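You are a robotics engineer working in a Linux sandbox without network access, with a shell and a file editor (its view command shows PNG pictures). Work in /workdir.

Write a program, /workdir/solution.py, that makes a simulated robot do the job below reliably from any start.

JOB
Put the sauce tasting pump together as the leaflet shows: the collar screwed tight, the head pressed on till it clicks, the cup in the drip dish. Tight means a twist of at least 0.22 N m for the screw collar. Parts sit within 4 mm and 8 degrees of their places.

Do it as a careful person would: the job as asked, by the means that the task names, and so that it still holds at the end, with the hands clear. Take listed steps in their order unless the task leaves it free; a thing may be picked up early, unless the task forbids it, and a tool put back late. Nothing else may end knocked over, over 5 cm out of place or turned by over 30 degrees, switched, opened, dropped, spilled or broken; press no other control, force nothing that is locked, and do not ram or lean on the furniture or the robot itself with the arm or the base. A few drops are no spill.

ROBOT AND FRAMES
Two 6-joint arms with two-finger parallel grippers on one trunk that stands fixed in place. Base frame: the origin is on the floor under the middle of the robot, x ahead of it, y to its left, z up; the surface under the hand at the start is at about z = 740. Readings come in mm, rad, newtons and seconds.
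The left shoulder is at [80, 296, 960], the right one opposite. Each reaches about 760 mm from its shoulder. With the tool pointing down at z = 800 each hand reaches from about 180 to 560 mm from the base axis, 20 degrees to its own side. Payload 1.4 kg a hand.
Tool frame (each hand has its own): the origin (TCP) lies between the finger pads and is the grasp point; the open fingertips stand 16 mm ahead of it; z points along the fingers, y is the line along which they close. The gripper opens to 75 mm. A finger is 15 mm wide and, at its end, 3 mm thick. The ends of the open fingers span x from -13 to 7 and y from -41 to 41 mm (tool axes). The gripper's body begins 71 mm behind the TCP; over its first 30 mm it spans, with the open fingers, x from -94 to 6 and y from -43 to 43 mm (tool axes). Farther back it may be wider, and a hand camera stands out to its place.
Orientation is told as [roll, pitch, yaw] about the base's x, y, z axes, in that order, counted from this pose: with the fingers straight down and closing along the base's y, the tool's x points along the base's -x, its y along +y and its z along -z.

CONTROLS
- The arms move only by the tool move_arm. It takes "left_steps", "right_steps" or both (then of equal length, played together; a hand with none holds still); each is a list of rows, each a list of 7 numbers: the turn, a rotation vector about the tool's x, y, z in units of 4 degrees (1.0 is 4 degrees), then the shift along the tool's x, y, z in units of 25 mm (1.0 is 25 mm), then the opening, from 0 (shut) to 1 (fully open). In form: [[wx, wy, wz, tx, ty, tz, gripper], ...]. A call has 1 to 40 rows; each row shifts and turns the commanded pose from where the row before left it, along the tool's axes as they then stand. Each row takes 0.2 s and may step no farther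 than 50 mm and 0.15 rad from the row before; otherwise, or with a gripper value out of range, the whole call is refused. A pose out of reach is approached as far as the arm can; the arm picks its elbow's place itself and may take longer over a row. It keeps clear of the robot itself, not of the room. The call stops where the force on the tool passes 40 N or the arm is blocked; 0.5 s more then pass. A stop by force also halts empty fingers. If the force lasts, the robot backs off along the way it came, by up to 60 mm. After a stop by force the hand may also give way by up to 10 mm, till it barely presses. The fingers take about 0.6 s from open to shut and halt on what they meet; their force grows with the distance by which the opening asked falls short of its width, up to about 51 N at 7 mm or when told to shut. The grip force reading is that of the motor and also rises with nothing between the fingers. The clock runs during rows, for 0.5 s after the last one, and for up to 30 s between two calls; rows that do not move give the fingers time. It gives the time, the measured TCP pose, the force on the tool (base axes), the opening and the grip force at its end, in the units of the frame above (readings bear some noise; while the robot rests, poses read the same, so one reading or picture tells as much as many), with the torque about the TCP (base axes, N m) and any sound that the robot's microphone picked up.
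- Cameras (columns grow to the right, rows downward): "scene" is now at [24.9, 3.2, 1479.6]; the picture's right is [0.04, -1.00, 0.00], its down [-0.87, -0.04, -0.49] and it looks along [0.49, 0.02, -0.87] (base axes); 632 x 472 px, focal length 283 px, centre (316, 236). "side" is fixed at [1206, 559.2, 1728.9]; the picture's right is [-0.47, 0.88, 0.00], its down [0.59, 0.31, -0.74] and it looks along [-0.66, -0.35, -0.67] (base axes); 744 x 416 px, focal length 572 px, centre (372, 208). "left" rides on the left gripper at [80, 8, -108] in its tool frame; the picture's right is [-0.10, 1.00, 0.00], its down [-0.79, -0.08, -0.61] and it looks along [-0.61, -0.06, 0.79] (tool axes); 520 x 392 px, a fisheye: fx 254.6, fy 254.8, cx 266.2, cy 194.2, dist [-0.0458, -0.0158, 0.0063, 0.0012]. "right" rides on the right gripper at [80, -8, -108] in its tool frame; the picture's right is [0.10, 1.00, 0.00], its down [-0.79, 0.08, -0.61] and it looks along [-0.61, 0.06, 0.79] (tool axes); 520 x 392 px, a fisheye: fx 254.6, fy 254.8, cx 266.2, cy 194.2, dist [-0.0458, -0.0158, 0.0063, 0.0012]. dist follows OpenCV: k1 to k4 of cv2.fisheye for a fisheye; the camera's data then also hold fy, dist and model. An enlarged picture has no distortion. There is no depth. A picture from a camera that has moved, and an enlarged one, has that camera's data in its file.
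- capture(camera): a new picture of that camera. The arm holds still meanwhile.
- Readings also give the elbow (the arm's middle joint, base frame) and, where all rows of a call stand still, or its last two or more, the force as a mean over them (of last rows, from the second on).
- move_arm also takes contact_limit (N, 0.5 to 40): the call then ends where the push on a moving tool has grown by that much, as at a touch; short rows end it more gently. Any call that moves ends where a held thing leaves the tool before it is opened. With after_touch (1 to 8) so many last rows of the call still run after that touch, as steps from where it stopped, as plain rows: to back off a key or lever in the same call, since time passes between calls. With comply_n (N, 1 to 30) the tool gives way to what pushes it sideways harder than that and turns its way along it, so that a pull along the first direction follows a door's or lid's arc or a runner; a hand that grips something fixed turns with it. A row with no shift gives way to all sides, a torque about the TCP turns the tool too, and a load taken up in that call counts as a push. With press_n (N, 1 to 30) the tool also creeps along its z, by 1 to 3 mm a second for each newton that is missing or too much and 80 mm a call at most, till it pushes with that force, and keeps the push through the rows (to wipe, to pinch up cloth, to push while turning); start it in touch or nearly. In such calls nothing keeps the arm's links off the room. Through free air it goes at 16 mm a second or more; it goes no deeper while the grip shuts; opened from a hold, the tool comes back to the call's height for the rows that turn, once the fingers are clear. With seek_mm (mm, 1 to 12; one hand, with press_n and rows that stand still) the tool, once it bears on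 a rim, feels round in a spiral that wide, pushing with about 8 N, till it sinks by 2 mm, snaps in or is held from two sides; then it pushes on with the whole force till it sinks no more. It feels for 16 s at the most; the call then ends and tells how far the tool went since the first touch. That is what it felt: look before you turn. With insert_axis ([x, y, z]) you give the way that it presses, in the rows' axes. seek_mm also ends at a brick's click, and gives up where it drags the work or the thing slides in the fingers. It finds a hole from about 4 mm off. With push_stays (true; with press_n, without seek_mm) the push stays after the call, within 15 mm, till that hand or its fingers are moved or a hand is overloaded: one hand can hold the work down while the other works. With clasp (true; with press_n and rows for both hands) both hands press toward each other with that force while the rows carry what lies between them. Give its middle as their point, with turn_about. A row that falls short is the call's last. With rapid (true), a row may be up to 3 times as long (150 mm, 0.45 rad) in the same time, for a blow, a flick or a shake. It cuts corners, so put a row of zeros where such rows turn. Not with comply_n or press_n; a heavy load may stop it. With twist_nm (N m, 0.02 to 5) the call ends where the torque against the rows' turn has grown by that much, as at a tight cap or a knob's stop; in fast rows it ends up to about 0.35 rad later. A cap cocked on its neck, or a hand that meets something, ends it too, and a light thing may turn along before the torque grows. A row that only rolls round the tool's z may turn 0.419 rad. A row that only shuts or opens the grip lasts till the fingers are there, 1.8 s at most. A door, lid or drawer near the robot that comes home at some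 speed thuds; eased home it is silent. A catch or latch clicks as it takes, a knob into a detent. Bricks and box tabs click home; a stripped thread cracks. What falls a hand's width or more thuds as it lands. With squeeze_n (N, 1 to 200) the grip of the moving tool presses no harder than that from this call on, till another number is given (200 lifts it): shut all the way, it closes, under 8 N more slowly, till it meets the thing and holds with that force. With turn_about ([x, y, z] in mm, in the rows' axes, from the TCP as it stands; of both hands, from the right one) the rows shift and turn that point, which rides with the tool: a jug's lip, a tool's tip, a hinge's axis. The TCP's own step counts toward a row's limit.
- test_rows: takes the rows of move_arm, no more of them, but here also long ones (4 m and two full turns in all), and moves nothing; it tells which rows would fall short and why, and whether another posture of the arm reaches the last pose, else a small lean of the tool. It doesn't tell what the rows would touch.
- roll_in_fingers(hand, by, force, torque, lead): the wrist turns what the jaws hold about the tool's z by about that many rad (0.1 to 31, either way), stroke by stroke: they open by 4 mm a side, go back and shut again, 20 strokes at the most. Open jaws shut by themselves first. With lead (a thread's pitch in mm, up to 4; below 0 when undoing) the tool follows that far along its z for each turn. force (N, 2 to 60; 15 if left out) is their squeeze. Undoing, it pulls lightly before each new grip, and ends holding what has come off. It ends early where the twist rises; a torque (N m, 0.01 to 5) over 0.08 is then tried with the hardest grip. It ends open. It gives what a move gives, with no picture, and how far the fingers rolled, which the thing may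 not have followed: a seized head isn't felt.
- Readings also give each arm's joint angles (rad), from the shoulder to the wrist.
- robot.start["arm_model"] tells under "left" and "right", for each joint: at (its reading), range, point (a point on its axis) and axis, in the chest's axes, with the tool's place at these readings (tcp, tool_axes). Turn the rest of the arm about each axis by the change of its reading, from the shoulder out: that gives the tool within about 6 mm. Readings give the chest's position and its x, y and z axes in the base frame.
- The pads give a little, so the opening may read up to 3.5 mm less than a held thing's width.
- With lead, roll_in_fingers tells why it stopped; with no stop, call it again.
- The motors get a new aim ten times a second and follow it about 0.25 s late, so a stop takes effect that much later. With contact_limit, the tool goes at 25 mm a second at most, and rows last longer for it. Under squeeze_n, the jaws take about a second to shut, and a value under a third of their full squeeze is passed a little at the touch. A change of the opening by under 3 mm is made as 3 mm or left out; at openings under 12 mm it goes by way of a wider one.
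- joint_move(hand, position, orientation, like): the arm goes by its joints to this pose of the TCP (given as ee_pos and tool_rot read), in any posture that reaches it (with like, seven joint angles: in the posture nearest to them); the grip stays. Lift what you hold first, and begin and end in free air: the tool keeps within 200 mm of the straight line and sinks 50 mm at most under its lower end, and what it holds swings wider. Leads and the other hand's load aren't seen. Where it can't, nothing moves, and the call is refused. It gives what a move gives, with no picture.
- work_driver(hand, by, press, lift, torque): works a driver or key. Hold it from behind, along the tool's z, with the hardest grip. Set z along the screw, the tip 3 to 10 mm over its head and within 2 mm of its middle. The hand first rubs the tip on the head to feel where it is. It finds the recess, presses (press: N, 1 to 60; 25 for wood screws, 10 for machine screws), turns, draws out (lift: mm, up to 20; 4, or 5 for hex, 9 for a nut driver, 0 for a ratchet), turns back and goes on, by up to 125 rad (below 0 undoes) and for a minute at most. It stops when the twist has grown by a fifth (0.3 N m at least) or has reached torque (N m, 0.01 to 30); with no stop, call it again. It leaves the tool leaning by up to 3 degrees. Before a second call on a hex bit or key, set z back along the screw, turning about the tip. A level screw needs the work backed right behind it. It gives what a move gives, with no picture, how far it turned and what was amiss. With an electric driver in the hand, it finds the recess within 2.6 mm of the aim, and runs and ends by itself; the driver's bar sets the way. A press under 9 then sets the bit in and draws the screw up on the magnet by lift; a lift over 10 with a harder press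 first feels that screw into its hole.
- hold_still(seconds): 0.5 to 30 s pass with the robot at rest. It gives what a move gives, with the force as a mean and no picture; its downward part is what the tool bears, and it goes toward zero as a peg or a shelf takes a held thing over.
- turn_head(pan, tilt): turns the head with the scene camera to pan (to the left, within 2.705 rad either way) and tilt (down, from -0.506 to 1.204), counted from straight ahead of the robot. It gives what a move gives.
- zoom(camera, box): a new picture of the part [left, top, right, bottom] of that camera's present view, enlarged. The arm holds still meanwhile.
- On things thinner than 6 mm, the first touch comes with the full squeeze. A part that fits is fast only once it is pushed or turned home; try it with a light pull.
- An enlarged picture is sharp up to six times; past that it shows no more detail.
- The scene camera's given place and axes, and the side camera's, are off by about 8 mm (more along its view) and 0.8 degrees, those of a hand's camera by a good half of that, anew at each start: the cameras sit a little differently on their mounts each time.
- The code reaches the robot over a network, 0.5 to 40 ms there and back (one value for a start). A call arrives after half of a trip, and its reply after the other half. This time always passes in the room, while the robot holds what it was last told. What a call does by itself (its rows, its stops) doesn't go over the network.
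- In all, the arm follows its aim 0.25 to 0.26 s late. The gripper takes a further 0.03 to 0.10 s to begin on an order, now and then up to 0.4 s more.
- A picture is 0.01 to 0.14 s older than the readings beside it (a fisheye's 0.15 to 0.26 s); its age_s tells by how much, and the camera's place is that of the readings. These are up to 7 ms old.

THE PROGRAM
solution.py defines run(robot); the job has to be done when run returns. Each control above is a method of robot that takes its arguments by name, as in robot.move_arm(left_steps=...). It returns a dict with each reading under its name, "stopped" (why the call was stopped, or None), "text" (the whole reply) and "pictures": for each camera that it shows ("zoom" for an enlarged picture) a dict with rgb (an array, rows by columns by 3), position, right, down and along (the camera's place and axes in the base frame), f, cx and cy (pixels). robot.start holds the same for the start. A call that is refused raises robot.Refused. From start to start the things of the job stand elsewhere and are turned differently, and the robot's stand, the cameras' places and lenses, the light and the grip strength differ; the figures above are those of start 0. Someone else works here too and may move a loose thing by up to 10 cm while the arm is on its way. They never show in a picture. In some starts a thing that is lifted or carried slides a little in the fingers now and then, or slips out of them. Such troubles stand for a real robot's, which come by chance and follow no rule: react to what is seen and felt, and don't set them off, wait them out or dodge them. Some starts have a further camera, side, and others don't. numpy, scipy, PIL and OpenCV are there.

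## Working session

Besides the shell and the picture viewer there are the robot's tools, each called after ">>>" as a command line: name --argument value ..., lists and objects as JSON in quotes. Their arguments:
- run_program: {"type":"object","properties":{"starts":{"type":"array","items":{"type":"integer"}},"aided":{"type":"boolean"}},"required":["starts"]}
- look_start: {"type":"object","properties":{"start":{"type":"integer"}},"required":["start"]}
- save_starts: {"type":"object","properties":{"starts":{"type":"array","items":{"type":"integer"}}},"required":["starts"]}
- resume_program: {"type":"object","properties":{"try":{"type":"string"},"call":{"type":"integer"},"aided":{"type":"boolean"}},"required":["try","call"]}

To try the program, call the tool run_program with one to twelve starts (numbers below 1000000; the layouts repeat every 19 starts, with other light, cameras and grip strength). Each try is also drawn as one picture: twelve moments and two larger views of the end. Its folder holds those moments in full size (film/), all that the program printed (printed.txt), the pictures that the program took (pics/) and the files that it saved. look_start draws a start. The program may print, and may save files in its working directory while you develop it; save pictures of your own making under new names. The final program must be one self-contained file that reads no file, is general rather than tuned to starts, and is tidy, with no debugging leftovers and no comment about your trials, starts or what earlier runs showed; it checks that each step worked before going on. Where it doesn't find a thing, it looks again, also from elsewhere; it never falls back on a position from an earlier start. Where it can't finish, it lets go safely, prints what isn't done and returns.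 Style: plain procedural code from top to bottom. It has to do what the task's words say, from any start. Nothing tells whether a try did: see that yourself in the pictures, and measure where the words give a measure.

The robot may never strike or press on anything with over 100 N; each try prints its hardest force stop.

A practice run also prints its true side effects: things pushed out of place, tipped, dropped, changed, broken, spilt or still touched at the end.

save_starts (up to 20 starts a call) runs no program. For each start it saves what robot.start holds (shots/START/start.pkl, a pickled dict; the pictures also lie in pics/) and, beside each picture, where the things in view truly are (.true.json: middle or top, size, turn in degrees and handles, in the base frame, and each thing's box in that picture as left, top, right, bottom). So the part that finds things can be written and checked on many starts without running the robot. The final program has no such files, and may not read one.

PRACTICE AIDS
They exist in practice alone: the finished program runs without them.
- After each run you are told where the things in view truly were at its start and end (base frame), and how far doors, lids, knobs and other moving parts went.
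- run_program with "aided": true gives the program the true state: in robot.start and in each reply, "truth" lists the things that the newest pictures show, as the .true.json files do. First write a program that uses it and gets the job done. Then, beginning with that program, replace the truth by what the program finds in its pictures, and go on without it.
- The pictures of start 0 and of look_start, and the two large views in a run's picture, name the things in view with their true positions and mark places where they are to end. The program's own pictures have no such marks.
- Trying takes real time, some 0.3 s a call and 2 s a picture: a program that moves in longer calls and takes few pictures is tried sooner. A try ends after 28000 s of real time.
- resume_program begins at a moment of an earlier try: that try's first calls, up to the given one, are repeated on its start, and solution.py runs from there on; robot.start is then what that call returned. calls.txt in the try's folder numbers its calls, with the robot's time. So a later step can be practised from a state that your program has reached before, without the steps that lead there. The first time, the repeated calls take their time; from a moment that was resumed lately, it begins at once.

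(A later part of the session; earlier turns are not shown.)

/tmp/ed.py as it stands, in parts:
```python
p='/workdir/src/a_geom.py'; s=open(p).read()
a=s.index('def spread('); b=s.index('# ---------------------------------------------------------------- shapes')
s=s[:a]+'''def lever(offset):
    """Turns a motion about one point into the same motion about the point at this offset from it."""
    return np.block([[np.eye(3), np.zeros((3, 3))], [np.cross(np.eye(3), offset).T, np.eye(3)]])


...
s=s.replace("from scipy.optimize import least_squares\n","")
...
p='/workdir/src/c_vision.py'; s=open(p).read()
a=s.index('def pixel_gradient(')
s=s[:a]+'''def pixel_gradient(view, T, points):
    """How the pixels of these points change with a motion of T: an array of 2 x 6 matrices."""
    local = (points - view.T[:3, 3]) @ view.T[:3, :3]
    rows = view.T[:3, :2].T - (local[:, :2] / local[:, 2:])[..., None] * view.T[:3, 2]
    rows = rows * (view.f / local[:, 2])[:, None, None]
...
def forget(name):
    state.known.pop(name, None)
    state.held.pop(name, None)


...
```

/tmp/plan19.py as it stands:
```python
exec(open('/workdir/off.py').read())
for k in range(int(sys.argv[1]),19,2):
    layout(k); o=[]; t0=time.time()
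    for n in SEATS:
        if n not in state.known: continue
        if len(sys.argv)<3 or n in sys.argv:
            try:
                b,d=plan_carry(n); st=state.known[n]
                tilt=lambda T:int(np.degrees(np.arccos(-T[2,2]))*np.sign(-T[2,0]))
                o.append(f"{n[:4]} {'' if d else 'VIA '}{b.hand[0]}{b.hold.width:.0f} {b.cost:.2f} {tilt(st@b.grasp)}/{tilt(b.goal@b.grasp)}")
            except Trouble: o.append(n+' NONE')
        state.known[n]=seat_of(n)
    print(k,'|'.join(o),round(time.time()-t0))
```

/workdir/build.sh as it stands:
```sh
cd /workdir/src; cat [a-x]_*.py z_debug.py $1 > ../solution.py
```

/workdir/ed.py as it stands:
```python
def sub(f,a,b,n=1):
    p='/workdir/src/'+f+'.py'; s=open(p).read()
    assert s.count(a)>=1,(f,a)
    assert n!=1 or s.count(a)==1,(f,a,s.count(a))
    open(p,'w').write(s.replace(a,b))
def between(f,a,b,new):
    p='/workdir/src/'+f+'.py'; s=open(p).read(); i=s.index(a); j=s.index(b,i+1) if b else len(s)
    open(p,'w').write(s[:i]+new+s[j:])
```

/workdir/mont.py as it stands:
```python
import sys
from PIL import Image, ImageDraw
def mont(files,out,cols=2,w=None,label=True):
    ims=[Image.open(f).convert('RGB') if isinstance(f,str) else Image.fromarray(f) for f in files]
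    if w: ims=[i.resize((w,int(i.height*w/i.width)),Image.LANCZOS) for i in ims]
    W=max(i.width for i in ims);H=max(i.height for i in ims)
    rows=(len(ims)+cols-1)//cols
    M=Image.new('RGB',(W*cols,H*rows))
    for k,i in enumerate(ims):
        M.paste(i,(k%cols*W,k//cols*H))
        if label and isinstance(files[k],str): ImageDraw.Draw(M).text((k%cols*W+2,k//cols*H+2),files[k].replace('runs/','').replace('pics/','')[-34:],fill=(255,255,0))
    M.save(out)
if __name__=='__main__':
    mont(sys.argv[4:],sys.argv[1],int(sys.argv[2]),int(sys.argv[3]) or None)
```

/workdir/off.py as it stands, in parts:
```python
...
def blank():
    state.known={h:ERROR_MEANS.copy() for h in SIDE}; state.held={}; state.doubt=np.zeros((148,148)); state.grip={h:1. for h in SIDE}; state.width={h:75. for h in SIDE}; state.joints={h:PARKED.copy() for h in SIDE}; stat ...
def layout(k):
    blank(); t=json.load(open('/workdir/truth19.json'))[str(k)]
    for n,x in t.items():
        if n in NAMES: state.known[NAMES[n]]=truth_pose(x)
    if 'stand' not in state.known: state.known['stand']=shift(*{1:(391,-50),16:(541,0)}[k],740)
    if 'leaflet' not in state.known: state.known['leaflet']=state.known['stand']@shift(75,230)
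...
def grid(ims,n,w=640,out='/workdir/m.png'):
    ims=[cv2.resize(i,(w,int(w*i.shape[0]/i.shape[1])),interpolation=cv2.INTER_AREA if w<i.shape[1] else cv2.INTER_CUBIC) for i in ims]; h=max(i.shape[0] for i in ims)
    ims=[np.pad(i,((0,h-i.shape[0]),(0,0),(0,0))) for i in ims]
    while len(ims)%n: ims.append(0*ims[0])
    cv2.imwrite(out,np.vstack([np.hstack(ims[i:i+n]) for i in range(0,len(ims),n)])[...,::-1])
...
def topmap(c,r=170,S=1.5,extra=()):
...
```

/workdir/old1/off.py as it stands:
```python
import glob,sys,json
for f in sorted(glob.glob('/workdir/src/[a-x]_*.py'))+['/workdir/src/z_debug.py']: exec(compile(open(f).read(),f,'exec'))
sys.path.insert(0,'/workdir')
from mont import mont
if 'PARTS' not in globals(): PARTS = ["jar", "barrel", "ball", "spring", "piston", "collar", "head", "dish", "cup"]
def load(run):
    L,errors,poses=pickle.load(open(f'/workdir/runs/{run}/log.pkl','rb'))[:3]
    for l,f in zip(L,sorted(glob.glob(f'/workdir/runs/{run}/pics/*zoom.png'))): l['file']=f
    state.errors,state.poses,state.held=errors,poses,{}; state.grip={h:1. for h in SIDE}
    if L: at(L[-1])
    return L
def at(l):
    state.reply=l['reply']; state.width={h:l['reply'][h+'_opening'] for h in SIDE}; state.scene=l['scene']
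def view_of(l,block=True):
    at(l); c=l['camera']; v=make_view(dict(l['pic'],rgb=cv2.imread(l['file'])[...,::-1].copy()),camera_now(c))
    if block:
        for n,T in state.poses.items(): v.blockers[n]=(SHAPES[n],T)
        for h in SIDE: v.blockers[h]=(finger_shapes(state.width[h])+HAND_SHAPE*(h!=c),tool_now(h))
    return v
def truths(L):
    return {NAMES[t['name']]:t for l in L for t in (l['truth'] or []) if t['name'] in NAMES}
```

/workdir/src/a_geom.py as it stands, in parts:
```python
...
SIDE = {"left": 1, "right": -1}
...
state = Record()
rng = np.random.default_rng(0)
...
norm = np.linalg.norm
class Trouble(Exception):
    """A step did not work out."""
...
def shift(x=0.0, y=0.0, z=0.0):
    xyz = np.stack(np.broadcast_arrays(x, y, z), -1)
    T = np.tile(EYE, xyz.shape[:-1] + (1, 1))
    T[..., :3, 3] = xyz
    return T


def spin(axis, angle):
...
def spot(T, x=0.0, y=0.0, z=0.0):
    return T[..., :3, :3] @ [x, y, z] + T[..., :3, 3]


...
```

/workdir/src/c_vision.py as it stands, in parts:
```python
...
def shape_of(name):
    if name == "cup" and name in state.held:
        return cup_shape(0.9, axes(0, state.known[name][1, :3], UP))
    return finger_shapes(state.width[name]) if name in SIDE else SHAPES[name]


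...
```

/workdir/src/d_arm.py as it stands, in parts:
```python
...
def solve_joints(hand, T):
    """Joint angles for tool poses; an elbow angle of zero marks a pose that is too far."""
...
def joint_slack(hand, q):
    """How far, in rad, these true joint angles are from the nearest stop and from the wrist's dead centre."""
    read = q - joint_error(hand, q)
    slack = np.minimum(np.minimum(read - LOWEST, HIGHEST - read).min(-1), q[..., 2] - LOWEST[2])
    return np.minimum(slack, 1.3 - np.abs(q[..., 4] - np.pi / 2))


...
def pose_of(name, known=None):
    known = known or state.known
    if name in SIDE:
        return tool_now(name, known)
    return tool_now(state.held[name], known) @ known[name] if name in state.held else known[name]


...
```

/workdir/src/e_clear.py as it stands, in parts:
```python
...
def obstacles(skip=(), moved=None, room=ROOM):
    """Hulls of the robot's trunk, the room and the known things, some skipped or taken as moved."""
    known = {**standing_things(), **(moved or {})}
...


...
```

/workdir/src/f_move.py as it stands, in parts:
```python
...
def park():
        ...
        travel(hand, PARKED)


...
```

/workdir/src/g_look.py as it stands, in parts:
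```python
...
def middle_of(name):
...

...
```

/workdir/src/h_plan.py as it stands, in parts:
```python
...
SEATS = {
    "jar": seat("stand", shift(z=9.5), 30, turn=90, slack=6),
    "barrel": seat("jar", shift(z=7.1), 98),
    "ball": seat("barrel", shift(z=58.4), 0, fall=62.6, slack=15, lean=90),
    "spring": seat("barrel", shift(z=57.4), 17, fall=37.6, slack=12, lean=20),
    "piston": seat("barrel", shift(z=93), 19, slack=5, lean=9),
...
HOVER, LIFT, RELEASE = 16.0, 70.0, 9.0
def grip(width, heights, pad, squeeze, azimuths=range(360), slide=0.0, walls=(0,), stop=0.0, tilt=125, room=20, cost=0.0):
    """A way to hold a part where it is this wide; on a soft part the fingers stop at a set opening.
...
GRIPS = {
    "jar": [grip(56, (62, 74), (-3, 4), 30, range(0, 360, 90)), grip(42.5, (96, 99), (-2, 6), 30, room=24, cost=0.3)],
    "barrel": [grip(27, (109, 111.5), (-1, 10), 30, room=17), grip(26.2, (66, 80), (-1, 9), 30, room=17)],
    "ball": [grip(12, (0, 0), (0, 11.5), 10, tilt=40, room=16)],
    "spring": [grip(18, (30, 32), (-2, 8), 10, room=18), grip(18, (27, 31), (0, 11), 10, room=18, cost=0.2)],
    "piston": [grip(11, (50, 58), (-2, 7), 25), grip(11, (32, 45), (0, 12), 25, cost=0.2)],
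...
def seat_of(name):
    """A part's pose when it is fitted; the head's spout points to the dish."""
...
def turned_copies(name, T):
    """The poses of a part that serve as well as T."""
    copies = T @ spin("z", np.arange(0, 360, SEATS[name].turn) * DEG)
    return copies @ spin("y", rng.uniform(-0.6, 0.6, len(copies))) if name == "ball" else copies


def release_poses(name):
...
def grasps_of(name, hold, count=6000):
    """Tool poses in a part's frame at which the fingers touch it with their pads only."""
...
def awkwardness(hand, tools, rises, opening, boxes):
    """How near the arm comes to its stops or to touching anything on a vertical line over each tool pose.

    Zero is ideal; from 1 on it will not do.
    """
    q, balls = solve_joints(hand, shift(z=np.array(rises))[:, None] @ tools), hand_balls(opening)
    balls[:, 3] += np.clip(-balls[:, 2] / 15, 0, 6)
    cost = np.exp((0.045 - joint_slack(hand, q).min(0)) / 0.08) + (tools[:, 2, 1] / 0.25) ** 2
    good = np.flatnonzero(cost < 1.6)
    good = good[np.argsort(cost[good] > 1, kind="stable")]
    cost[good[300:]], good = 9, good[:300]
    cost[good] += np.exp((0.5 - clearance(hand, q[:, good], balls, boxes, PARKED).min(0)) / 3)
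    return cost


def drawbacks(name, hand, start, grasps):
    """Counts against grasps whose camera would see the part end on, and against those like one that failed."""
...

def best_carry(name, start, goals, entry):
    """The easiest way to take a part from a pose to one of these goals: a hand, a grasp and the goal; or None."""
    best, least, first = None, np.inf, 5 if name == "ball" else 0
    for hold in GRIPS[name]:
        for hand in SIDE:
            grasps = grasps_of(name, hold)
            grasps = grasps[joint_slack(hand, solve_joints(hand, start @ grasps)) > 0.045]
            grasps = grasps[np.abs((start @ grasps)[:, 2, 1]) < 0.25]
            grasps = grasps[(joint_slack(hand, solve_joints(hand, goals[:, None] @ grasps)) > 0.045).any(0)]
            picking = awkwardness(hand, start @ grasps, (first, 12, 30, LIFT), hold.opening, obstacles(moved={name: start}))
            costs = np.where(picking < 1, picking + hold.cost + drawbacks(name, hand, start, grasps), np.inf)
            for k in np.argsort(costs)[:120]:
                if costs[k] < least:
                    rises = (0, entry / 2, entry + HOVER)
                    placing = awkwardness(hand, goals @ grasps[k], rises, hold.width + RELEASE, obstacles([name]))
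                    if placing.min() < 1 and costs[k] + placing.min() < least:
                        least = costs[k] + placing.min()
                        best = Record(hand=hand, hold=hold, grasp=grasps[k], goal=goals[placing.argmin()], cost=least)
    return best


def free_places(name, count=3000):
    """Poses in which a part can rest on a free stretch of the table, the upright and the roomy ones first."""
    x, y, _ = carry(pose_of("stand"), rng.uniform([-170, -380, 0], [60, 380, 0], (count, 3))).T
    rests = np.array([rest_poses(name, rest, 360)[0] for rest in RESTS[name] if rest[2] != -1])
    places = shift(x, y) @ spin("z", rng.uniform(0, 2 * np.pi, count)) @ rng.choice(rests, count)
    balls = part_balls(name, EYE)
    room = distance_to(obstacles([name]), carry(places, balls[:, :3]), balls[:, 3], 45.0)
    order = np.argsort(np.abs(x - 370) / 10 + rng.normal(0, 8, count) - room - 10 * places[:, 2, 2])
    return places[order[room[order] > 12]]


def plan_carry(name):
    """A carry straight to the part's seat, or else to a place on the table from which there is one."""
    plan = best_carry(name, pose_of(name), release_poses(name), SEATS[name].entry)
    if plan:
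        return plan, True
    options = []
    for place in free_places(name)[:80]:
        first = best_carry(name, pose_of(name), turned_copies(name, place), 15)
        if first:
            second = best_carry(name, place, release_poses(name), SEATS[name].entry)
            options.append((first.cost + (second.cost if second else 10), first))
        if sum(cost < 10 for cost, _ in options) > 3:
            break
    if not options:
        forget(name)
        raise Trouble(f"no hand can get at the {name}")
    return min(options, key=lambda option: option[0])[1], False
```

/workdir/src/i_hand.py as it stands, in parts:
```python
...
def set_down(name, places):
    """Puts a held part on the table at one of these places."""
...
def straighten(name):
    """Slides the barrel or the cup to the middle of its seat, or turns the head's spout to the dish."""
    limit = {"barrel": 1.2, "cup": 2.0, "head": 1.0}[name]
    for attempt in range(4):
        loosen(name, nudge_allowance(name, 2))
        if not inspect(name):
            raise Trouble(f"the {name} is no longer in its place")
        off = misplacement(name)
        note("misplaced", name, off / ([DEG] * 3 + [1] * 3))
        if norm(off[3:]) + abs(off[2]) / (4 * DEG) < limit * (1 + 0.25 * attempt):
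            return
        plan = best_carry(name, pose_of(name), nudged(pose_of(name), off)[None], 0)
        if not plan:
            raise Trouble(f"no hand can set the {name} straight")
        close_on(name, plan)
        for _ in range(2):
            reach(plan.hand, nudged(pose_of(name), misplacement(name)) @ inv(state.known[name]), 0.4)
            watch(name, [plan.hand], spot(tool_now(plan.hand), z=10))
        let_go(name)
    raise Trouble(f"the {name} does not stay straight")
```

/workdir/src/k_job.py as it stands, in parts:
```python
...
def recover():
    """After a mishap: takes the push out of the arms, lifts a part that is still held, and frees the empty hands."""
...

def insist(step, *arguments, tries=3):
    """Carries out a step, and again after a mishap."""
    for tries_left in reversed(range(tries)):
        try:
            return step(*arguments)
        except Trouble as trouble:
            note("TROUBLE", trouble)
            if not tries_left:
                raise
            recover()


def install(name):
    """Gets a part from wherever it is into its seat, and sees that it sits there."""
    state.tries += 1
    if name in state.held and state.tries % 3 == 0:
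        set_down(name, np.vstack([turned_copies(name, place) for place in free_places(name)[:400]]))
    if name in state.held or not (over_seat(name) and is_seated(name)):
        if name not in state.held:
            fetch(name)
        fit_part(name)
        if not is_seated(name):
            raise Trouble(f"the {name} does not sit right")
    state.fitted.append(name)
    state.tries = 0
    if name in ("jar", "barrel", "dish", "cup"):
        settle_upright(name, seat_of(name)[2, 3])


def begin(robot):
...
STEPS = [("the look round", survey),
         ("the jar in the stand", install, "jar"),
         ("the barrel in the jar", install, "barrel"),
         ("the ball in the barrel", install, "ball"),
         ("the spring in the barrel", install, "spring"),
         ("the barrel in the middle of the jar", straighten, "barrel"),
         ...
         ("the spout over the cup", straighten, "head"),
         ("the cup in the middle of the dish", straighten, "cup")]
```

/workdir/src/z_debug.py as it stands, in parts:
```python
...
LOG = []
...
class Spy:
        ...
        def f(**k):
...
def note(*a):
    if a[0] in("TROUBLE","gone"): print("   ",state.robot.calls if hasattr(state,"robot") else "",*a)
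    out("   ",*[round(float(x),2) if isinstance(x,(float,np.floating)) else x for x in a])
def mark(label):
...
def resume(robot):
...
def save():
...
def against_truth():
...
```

View /workdir/runs/030_start4/film.png

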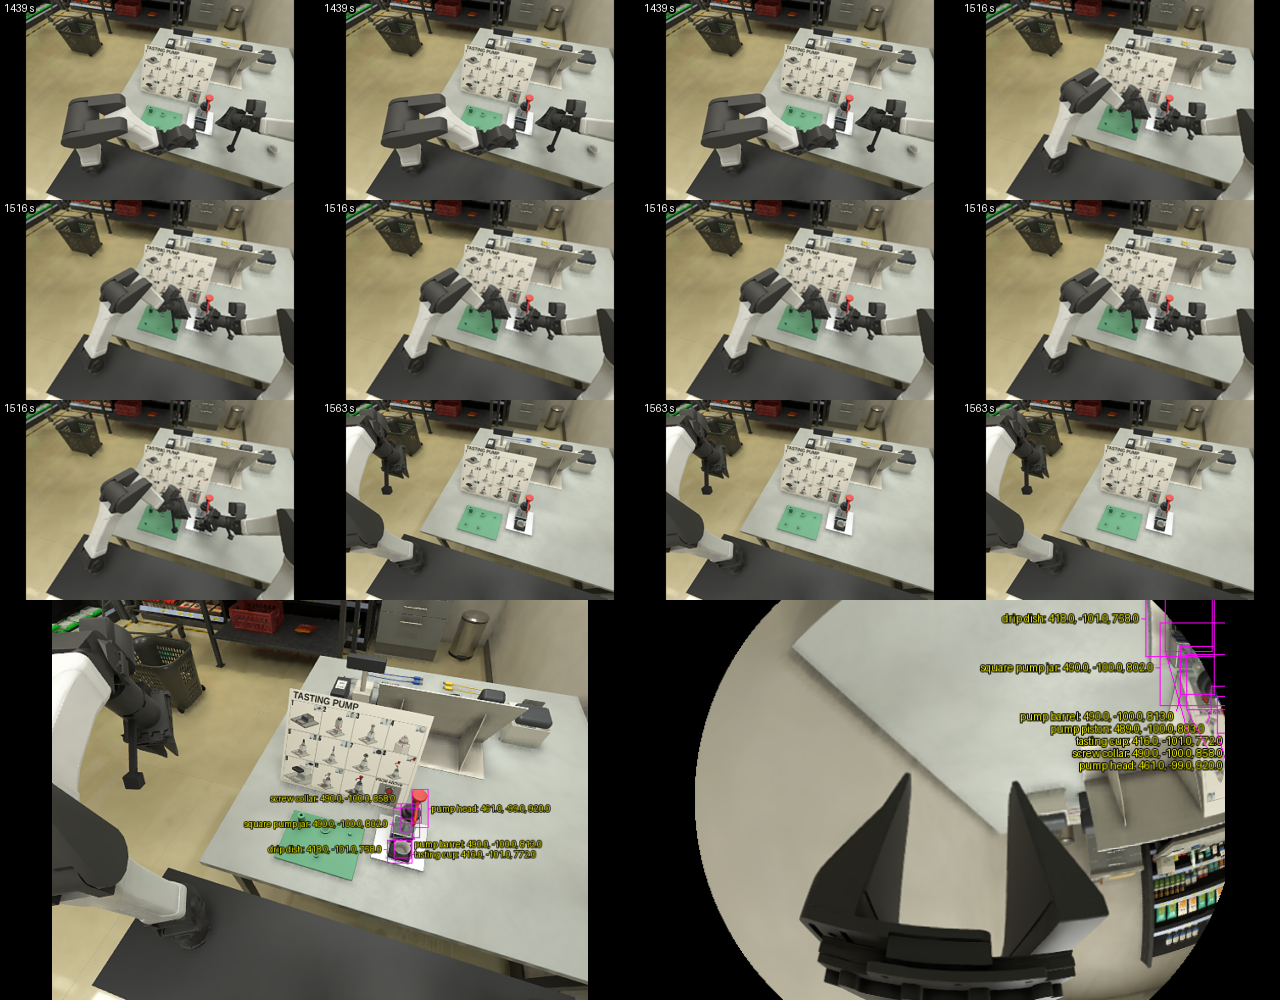

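```bash
cd /workdir; sed -i 's/cup_shape(0.9, /cup_shape(0.89, /' src/c_vision.py; sed -i 's/state.clicks=0; state.tries=0/state.clicks=0; state.tries=0; state.squeezing={h:False for h in SIDE}/' off.py; (python /tmp/plan19.py 0 > /tmp/p0.txt & python /tmp/plan19.py 1 > /tmp/p1.txt; wait); cat /tmp/p0.txt /tmp/p1.txt | sort -n | cut -c1-260
```

```text
0 jar r56 0.07 36/36|barr l27 0.55 2/83|ball l12 0.60 12/14|spri l18 0.27 22/22|pist l11 0.04 35/35|coll r51 0.94 37/37|head r38 0.04 40/40|dish l2 0.79 0/0|cup l44 0.71 56/56 16
1 jar r56 0.07 34/34|barr l27 0.58 2/83|ball r12 0.50 4/3|spri l18 0.30 28/28|pist r11 0.16 36/36|coll r51 0.50 -7/-7|head VIA l38 0.45 50/50|dish r2 0.76 0/0|cup r44 0.86 55/55 20
2 jar r56 0.07 34/34|barr l27 0.70 1/83|ball l12 0.53 6/5|spri l18 0.21 10/10|pist l11 0.04 52/52|coll r51 0.67 -16/-16|head l38 0.21 -6/-6|dish r2 1.01 -7/-7|cup l44 0.65 56/56 14
3 jar l56 0.07 38/38|barr l27 0.78 -6/78|ball l12 0.44 2/2|spri l18 0.21 8/8|pist l11 0.04 24/24|coll l51 0.57 -10/-10|head l38 0.04 34/34|dish r2 0.77 0/0|cup l44 0.69 56/56 13
4 jar r56 0.07 28/28|barr l27 1.87 30/-53|ball r12 0.71 23/23|spri r18 0.24 14/14|pist r11 0.04 56/56|coll r51 0.61 13/13|head r38 0.06 35/35|dish r2 0.81 0/0|cup r44 0.89 54/54 11
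5 jar r56 0.07 34/34|barr l27 0.75 8/89|ball l12 0.61 13/18|spri r18 0.27 22/22|pist l11 0.04 33/33|coll r51 0.43 -2/-2|head r38 0.04 35/35|dish r2 0.99 -7/-7|cup VIA r44 0.07 46/-33 34
6 jar r56 0.07 38/38|barr VIA r26 0.22 -2/-10|ball r12 0.53 2/2|spri l18 0.27 22/22|pist l11 0.04 56/56|coll r51 0.54 12/12|head l38 0.05 42/42|dish r60 0.69 49/49|cup l44 0.54 56/56 16
7 jar l56 0.07 34/34|barr VIA l26 0.34 29/29|ball l12 0.50 0/1|spri l18 0.24 13/13|pist l11 0.04 29/29|coll r51 0.74 23/23|head l38 0.05 39/39|dish l60 0.70 47/47|cup r44 0.69 55/55 14
8 jar r56 0.07 34/34|barr VIA r26 0.19 -7/-12|ball l12 0.76 19/19|spri r18 0.24 14/14|pist r11 0.04 56/56|coll r51 0.54 14/14|head l38 0.04 40/40|dish r2 0.81 0/0|cup l44 0.57 56/56 17
9 jar r56 0.07 41/41|barr l27 0.87 22/-53|ball l12 0.55 11/11|spri l18 0.24 14/14|pist l11 0.04 57/57|coll l51 0.63 -16/-16|head l38 0.43 -15/-15|dish l60 0.60 49/49|cup l44 0.56 55/55 14
10 jar r56 0.07 25/25|barr l27 0.93 28/-52|ball l12 0.60 0/1|spri r18 0.22 12/12|pist r11 0.04 58/58|coll r51 0.81 25/25|head l38 0.35 -16/-16|dish r2 0.81 0/0|cup l44 0.78 56/56 11
11 jar r56 0.07 38/38|barrel NONE|ball r12 1.12 39/39|spri l18 0.28 22/22|pist r11 0.04 57/57|coll r51 0.76 22/22|head l38 0.99 -18/-18|dish l60 0.62 49/49|cup VIA r44 0.04 20/20 43
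12 jar r56 0.07 28/28|barr r27 1.20 55/-20|ball r12 1.20 37/38|spri r18 0.22 10/10|pist l11 0.04 48/48|coll r51 0.50 9/9|head l38 0.07 51/51|dish r60 0.70 49/49|cup VIA r44 0.06 54/-24 30
13 jar r42 0.59 4/4|barr l27 0.60 1/83|ball l12 0.65 -10/-7|spri l18 0.23 10/10|pist r11 0.04 35/35|coll r51 0.60 -11/-11|head l38 0.04 32/32|dish r2 0.76 0/0|cup l44 0.62 56/56 12
14 jar r56 0.07 40/40|barr l27 0.97 27/-53|ball r12 0.57 3/18|spri r18 0.26 16/16|pist r11 0.04 57/57|coll r51 0.66 21/21|head l38 0.10 43/43|dish r2 0.79 0/0|cup r44 0.81 54/54 12
15 jar r56 0.07 32/32|barr l27 0.88 27/-53|ball l12 0.60 13/12|spri l18 0.25 14/14|pist l11 0.04 56/56|coll r51 0.65 15/15|head l38 0.33 -24/-24|dish r2 0.76 0/0|cup l44 0.52 56/56 13
16 jar l56 0.07 38/38|barr l27 0.52 7/83|ball l12 0.71 3/35|spri l18 0.32 29/29|pist l11 0.68 -2/92|coll r51 0.83 31/31|head l38 0.04 41/41|dish r2 1.02 7/7|cup l44 0.53 56/56 10
17 jar l56 0.07 37/37|barr VIA l26 0.17 -11/-12|spri l18 0.23 12/12|pist r11 0.04 55/55|coll r51 0.67 21/21|head l38 0.05 24/24|dish l2 0.81 0/0|cup l44 0.96 55/55 20
18 jar r56 0.07 34/34|barr l27 0.61 1/83|spri l18 0.23 10/10|pist r11 0.04 58/58|coll r51 0.67 21/21|head r38 0.05 38/38|dish VIA r52 0.13 21/21|cup r44 0.64 57/57 29
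```

```bash
cd /workdir; cat > /tmp/a.py <<'E'
exec(open('/workdir/off.py').read())
ims=[]
for k in (11,12,4):
    layout(k); name='barrel'; state.known['jar']=seat_of('jar'); start=pose_of(name); print(k,spot(start).round(),start[:3,2].round(2))
    for hold in GRIPS[name]:
        for hand in SIDE:
            g=grasps_of(name,hold); g=g[joint_slack(hand,solve_joints(hand,start@g))>.045]; g=g[np.abs((start@g)[:,2,1])<.25]
            if not len(g): print(hold.width,hand,'unreachable'); continue
            c=awkwardness(hand,start@g,(0,12,30,LIFT),hold.opening,obstacles()); i=c.argmin()
            print(hold.width,hand,len(g),np.sort(c)[:4].round(2),(c<1).sum(),(start@g[i])[:3,2].round(2),spot(g[i]).round())
    ims.append(topmap(middle_of(name),150,1.7))
    ims.append(cv2.imread(glob.glob(f'runs/028_start{k}/pics/*zoom.png')and sorted(glob.glob(f'runs/028_start{k}/pics/*zoom.png'),key=lambda f:int(f.split('/')[-1].split('_')[0]))[4])[...,::-1] if k<12 else ims[-1])
grid([ims[i] for i in (0,1,2)],3,520)
E
python /tmp/a.py
```

```text
11 [354. 351. 753.] [ 0.78 -0.61  0.14]
27 left 12 [46.23 47.52 52.27 55.64] 0 [-0.1  -0.21 -0.97] [-10.   2. 111.]
27 right unreachable
26.2 left 75 [0.13 0.14 0.16 0.16] 47 [ 0.3  -0.22 -0.93] [-9. -0. 74.]
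26.2 right unreachable
12 [473. 303. 743.] [-0.8  -0.54  0.24]
27 left 83 [0.57 0.58 0.67 0.7 ] 15 [ 0.62  0.41 -0.66] [ -4.  -0. 121.]
27 right 101 [0.57 0.57 0.67 0.69] 14 [ 0.62  0.41 -0.66] [ -4.  -0. 121.]
26.2 left 130 [0.18 0.21 0.23 0.29] 23 [ 0.01  0.01 -1.  ] [-8.  0. 74.]
26.2 right 1 [116.53] 0 [ 0.48  0.47 -0.74] [-4.  1. 75.]
4 [500. 397. 745.] [-0.78 -0.61  0.14]
27 left 55 [0.28 0.37 0.37 0.41] 12 [ 0.44  0.36 -0.82] [ -7.   0. 119.]
27 right 72 [ 238.9  1062.73 1336.24 3219.54] 0 [ 0.62  0.6  -0.5 ] [ -3.   1. 121.]
26.2 left 124 [0.07 0.08 0.09 0.1 ] 60 [-0.04 -0.03 -1.  ] [-9.  0. 81.]
26.2 right unreachable
```

View /workdir/m.png

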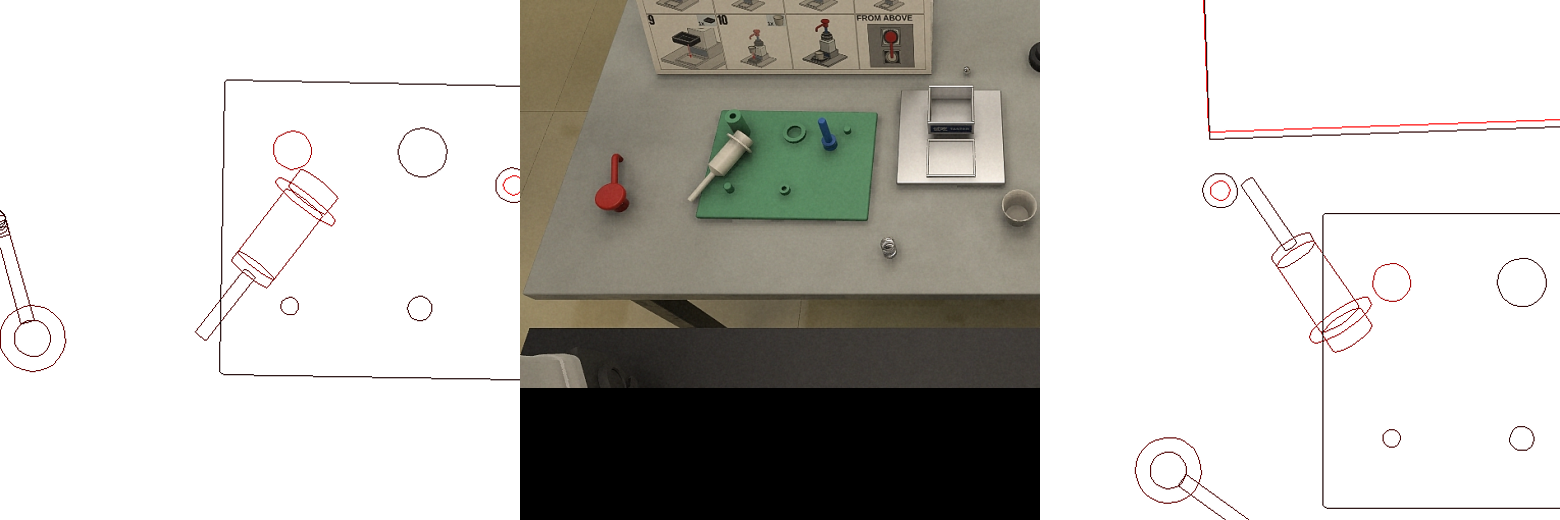

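```bash
cd /workdir; cat > /tmp/e.py <<'E'
import sys; sys.path.insert(0,'/workdir')
from ed import *
between('h_plan','def best_carry','def free_places','''def picks(name, start):
    """For each hand and way of holding, the grasps by which a part can be taken from this pose, the easiest first."""
    out, boxes = [], obstacles(moved={name: start})
    for hold in GRIPS[name]:
        for hand in SIDE:
            grasps = grasps_of(name, hold)
            grasps = grasps[np.abs((start @ grasps)[:, 2, 1]) < 0.25]
            costs = awkwardness(hand, start @ grasps, (5 * (name == "ball"), 12, 30, LIFT), hold.opening, boxes)
            costs = np.where(costs < 1, costs + hold.cost + drawbacks(name, hand, start, grasps), np.inf)
            order = np.argsort(costs)[:np.isfinite(costs).sum()]
            out.append((hand, hold, grasps[order], costs[order]))
    return out


def best_carry(name, choices, goals, entry):
    """The easiest of these picks by which a part gets to one of these goals: a hand, a grasp and the goal; or None."""
    best, least, boxes = None, np.inf, obstacles([name])
    for hand, hold, grasps, costs in choices:
        reachable = (joint_slack(hand, solve_joints(hand, goals[:, None] @ grasps)) > 0.045).any(0)
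        for k in np.flatnonzero(reachable)[:120]:
            if costs[k] < least:
                placing = awkwardness(hand, goals @ grasps[k], (0, entry / 2, entry + HOVER), hold.width + RELEASE, boxes)
                if placing.min() < 1 and costs[k] + placing.min() < least:
                    least = costs[k] + placing.min()
                    best = Record(hand=hand, hold=hold, grasp=grasps[k], goal=goals[placing.argmin()], cost=least)
    return best


''')
between('h_plan','def plan_carry',None,'''def plan_carry(name):
    """A carry straight to the part's seat, or else to a place on the table from which there is an easier one."""
    choices, entry = picks(name, pose_of(name)), SEATS[name].entry
    direct, detours = best_carry(name, choices, release_poses(name), entry), []
    if direct and direct.cost < 1.4:
        return direct, True
    for place in free_places(name)[:500]:
        first = best_carry(name, choices, turned_copies(name, place), 15)
        if first:
            second = best_carry(name, picks(name, place), release_poses(name), entry)
            detours.append((first.cost + (second.cost if second else 10), first))
        if sum(cost < 10 for cost, _ in detours) > 3 or len(detours) > 60:
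            break
    cost, first = min(detours, key=lambda detour: detour[0], default=(np.inf, None))
    if direct and direct.cost < cost + 0.3:
        return direct, True
    if not first:
        forget(name)
        raise Trouble(f"no hand can get at the {name}")
    return first, False


''')
sub('h_plan','[-170, -380, 0], [60, 380, 0]','[-170, -400, 0], [60, 430, 0]')
sub('i_hand','best_carry(name, pose_of(name), nudged','best_carry(name, picks(name, pose_of(name)), nudged')
sub('h_plan','''    good = good[np.argsort(cost[good] > 1, kind="stable")]
    cost[good[300:]], good = 9, good[:300]
''','''    good = good[np.argsort(cost[good] > 1, kind="stable")]
    cost[good[500:]], good = 9, good[:500]
''')
E
python /tmp/e.py; (python /tmp/plan19.py 0 > /tmp/p0.txt & python /tmp/plan19.py 1 > /tmp/p1.txt; wait); cat /tmp/p0.txt /tmp/p1.txt | sort -n | python -c "
import sys,re
for l in sys.stdin:
    k,rest=l.split(' ',1); P=rest.split('|'); print(k,[p.strip() for p in P if 'VIA' in p or 'NONE' in p or float(re.search(r'\d\.\d\d',p).group())>1.0], l.split()[-1])"
```

```text
0 [] 19
1 ['head VIA l38 0.34 31/31', 'cup VIA r44 0.04 22/22 38'] 38
2 ['dish r2 1.01 -7/-7'] 19
3 ['cup VIA r44 0.04 20/20 55'] 55
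4 ['barr VIA l27 0.77 40/39', 'cup VIA r44 0.08 44/-34 46'] 46
5 ['cup VIA r44 0.04 20/20 41'] 41
6 ['barr VIA r26 0.41 2/11'] 25
7 ['barr VIA l26 0.34 29/29'] 21
8 ['barr VIA r26 0.14 -7/-12'] 22
9 [] 20
10 [] 17
11 ['barr VIA l26 0.58 37/38', 'head l38 1.09 -24/-24', 'cup VIA r44 0.04 20/20 63'] 63
12 ['barr r27 1.20 55/-20', 'cup VIA r44 0.04 24/24 44'] 44
13 [] 18
14 ['cup VIA r44 0.04 21/21 29'] 29
15 [] 19
16 [] 13
17 ['barr VIA l26 0.25 -11/-12'] 19
18 ['dish VIA r52 0.13 21/21'] 38
```

```bash
cd /workdir; cat > /tmp/e.py <<'E'
import sys; sys.path.insert(0,'/workdir')
from ed import *
between('h_plan','        reachable = (joint','def free_places','''        untried = (joint_slack(hand, solve_joints(hand, goals[:, None] @ grasps)) > 0.045).any(0)
        traits = grasps[:, 2 * (len(goals) > 4):3] * [25, 25, 25, 0.6]
        for k in np.flatnonzero(untried):
            if untried[k] and costs[k] < least:
                untried &= norm(traits - traits[k], axis=(1, 2)) > 1
                placing = awkwardness(hand, goals @ grasps[k], (0, entry / 2, entry + HOVER), hold.width + RELEASE, boxes)
                if placing.min() < 1 and costs[k] + placing.min() < least:
                    least = costs[k] + placing.min()
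                    best = Record(hand=hand, hold=hold, grasp=grasps[k], goal=goals[placing.argmin()], cost=least)
    return best


''')
sub('h_plan','''a hand, a grasp and the goal; or None."""
''','''a hand, a grasp and the goal; or None.

    Of grasps that are much alike, or differ only by a turn about a round part, only the easiest is tried.
    """
''')
E
python /tmp/e.py; cat > /tmp/pl.sh <<'E'
(python /tmp/plan19.py 0 $* > /tmp/p0.txt & python /tmp/plan19.py 1 $* > /tmp/p1.txt; wait); cat /tmp/p0.txt /tmp/p1.txt | sort -n | python -c "
import sys,re
for l in sys.stdin:
    k,rest=l.split(' ',1); P=rest.split('|'); print(k,[p.strip() for p in P if 'VIA' in p or 'NONE' in p or float(re.search(r'\d\.\d\d',p).group())>1.0], l.split()[-1])"
E
sh /tmp/pl.sh
```

```text
0 [] 19
1 ['head VIA l38 0.34 31/31'] 21
2 ['dish r2 1.01 -7/-7'] 15
3 [] 14
4 ['barr VIA l27 0.81 38/37'] 16
5 [] 12
6 ['barr VIA r26 0.22 -2/-10'] 18
7 ['barr VIA l27 0.70 15/15'] 19
8 ['barr VIA r26 0.14 -7/-12'] 17
9 [] 15
10 [] 14
11 ['barr VIA l26 0.21 10/11', 'ball NONE', 'head l38 1.09 -24/-24'] 30
12 ['barr r27 1.20 55/-20'] 13
13 [] 14
14 [] 15
15 [] 16
16 [] 11
17 ['barr VIA l26 0.17 -11/-12'] 18
18 ['dish VIA r52 0.13 21/21'] 34
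```

```bash
cd /workdir; cat > /tmp/a.py <<'E'
exec(open('/workdir/off.py').read())
for k in (11,12,8):
    layout(k); name='ball'; state.known['jar']=seat_of('jar'); state.known['barrel']=seat_of('barrel'); start=pose_of(name); print(k,spot(start).round())
    for hold in GRIPS[name]+[grip(12,(0,0),(0.3,12.8),10,tilt=65,room=16)]:
        for hand in SIDE:
            g=grasps_of(name,hold); g=g[joint_slack(hand,solve_joints(hand,start@g))>.045]; g=g[np.abs((start@g)[:,2,1])<.25]
            if not len(g): print(hold.width,hand,'unreachable'); continue
            c=awkwardness(hand,start@g,(5,12,30,LIFT),hold.opening,obstacles()); i=c.argmin()
            q=solve_joints(hand,shift(z=np.array([5,12,30,70.]))@start@g[i])
            print(hold.width,hand,len(g),np.sort(c)[:4].round(2),(c<1).sum(),(start@g[i])[:3,2].round(2),joint_slack(hand,q).round(2),q[0].round(2))
E
python /tmp/a.py
```

```text
11 [574. -24. 746.]
12 left 218 [ 2.77 12.28 14.35 16.32] 0 [ 0.42 -0.23 -0.88] [ 0.27  0.26  0.22 -0.04] [0.57 1.33 0.61 0.71 1.6  0.05]
12 right 464 [0.29 0.3  0.3  0.3 ] 45 [ 0.19  0.57 -0.8 ] [0.63 0.63 0.61 0.54] [ 0.4   1.16  0.97  0.56  1.1  -0.75]
12 left 580 [3.56 9.   9.   9.  ] 0 [ 0.49 -0.08 -0.87] [ 0.27  0.26  0.22 -0.06] [0.6  1.33 0.6  0.73 1.79 0.39]
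12 right 811 [0.2 0.2 0.2 0.2] 44 [ 0.16  0.54 -0.83] [0.53 0.52 0.5  0.41] [ 0.41  1.2   0.87  0.66  1.13 -0.77]
12 [427.  17. 746.]
12 left 3069 [0.18 0.18 0.19 0.2 ] 88 [ 0.01 -0.2  -0.98] [0.8  0.78 0.73 0.61] [ 0.67  0.93  1.34  0.74  1.42 -0.82]
12 right 2799 [0.49 0.5  0.52 0.54] 33 [ 0.24  0.56 -0.79] [0.99 0.99 0.99 0.99] [ 0.64  0.74  1.84 -0.01  1.26 -0.44]
12 left 2755 [0.13 0.15 0.15 0.17] 106 [ 0.01 -0.3  -0.95] [0.91 0.89 0.84 0.71] [ 0.64  0.87  1.45  0.63  1.34 -0.87]
12 right 2509 [0.37 0.39 0.42 0.42] 57 [ 0.19  0.51 -0.84] [1.01 1.01 1.01 1.01] [ 0.65  0.76  1.73  0.14  1.28 -0.48]
8 [229. 246. 746.]
12 left 3848 [0.14 0.14 0.14 0.15] 220 [-0.    0.01 -1.  ] [0.4  0.41 0.43 0.51] [ 0.53  0.19  2.66  0.3   1.58 -1.  ]
12 right 678 [0.25 0.25 0.25 0.25] 217 [ 0.08  0.41 -0.91] [0.55 0.54 0.52 0.43] [ 1.26  1.18  0.89  0.65  1.52 -0.1 ]
12 left 3584 [0.09 0.1  0.1  0.1 ] 183 [-0.01  0.03 -1.  ] [0.48 0.48 0.51 0.58] [ 0.47  0.24  2.58  0.35  1.59 -0.62]
12 right 891 [0.16 0.16 0.16 0.17] 141 [ 0.02  0.45 -0.89] [0.64 0.63 0.61 0.53] [ 1.25  1.14  0.97  0.59  1.44 -0.26]
```

```bash
cd /workdir; cat > /tmp/e.py <<'E'
import sys; sys.path.insert(0,'/workdir')
from ed import *
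sub('h_plan','''    return copies @ spin("y", rng.uniform(-0.6, 0.6, len(copies))) if name == "ball" else copies
''','''    leans = (0, -0.4, 0.4) if name == "ball" else (0,)
    return np.vstack([copies @ spin("x", a) @ spin("y", b) for a in leans for b in leans])
''')
E
python /tmp/e.py; sh /tmp/pl.sh ball; grep -h ball /tmp/p0.txt /tmp/p1.txt | sort -n | tr '\n' ';'
```

```text
0 [] 1
1 [] 2
2 [] 2
3 [] 1
4 [] 2
5 [] 1
6 [] 2
7 [] 2
8 [] 1
9 [] 2
10 [] 1
11 [] 1
12 [] 1
13 [] 1
14 [] 2
15 [] 1
16 [] 1
0 ball l12 0.58 13/13 1;1 ball r12 0.44 0/0 2;2 ball l12 0.44 0/0 2;3 ball l12 0.42 0/0 1;4 ball r12 0.71 25/25 2;5 ball r12 0.58 34/2 1;6 ball r12 0.49 -1/-1 2;7 ball l12 0.51 -1/-1 2;8 ball r12 0.64 29/6 1;9 ball l12 0.56 14/-8 2;10 ball l12 0.55 11/11 1;11 ball r12 0.85 33/33 1;12 ball l12 0.73 26/26 1;13 ball l12 0.65 -10/-10 1;14 ball r12 0.58 14/14 2;15 ball l12 0.60 16/16 1;16 ball l12 0.76 27/27 1;Traceback (most recent call last):
  File "<string>", line 4, in <module>
    k,rest=l.split(' ',1); P=rest.split('|'); print(k,[p.strip() for p in P if 'VIA' in p or 'NONE' in p or float(re.search(r'\d\.\d\d',p).group())>1.0], l.split()[-1])
                                                                                                                  ^^^^^^^^^^^^^^^^^^^^^^^^^^^^^^
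AttributeError: 'NoneType' object has no attribute 'group'
```

```bash
cd /workdir; cat > /tmp/e.py <<'E'
import sys; sys.path.insert(0,'/workdir')
from ed import *
between('k_job','def insist','def install','''def insist(step, *arguments):
    """Carries out a step, and again after a mishap."""
    for tries_left in reversed(range(9 if step is install else 3)):
        try:
            return step(*arguments)
        except Trouble as trouble:
            note("TROUBLE", trouble)
            recover()
            if not tries_left:
                raise


def put_aside(name):
    set_down(name, np.vstack([turned_copies(name, place) for place in free_places(name)[:100]]))


''')
sub('k_job','''        set_down(name, np.vstack([turned_copies(name, place) for place in free_places(name)[:400]]))
''','''        put_aside(name)
''')
sub('k_job','''straighten, "cup")]

''','''straighten, "cup")]


def run(robot):
    begin(robot)
    for k, (label, step, *arguments) in enumerate(STEPS):
        try:
            insist(step, *arguments)
        except Exception as trouble:
            note("FAILED", traceback.format_exc())
            print(f"Not done: {label} ({trouble})")
            if step is not straighten:
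                print("Not begun:", "; ".join(later[0] for later in STEPS[k + 1:]) or "nothing")
                break
    for release in (put_aside, let_go):
        for name in list(state.held):
            with suppress(Trouble):
                release(name)
    with suppress(Trouble):
        park()

''')
sub('z_debug','''    if a[0] in("TROUBLE","gone")''','''    if a[0] in("TROUBLE",)''')
E
python /tmp/e.py; cat > src/y_dev.py <<'E'
real_run, real_insist, ALL = run, insist, list(STEPS)
def insist(step,*arguments):
    k=[i for i,s in enumerate(ALL) if s[1] is step and tuple(s[2:])==arguments and i>=state.at][0]; state.at=k+1
    mark(f"{k} {ALL[k][0]}")
    try: real_insist(step,*arguments)
    finally:
        if k==0 and "stand" in state.known: against_truth()
        elif arguments: out("    truth",{n:(t["centre"],t["tilt"],t["yaw"]) for n,t in state.robot.truth.items() if n in(arguments[0],SEATS[arguments[0]].on)})
        save()
def run(robot):
    global begin
    robot=Spy(robot); t0=time.time(); state.at=0
    if robot.start["t"]>0:
        state.at=first=int(resume(robot).split()[0]); state.at=first; STEPS[:first]=[]; begin=lambda robot:None
    try: real_run(robot)
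    except Exception: print("CRASH",traceback.format_exc()[-400:])
    mark("99 end"); save(); print("calls",robot.calls,"pics",len(LOG),"real",round(time.time()-t0),"cpu",round(time.process_time()))
E
sh build.sh y_dev.py; python -c "import solution"; df -h /workdir | tail -1; du -sh runs
```

```text
/dev/vda        252G  3.8G   78G   5% /
1.8G	runs
```

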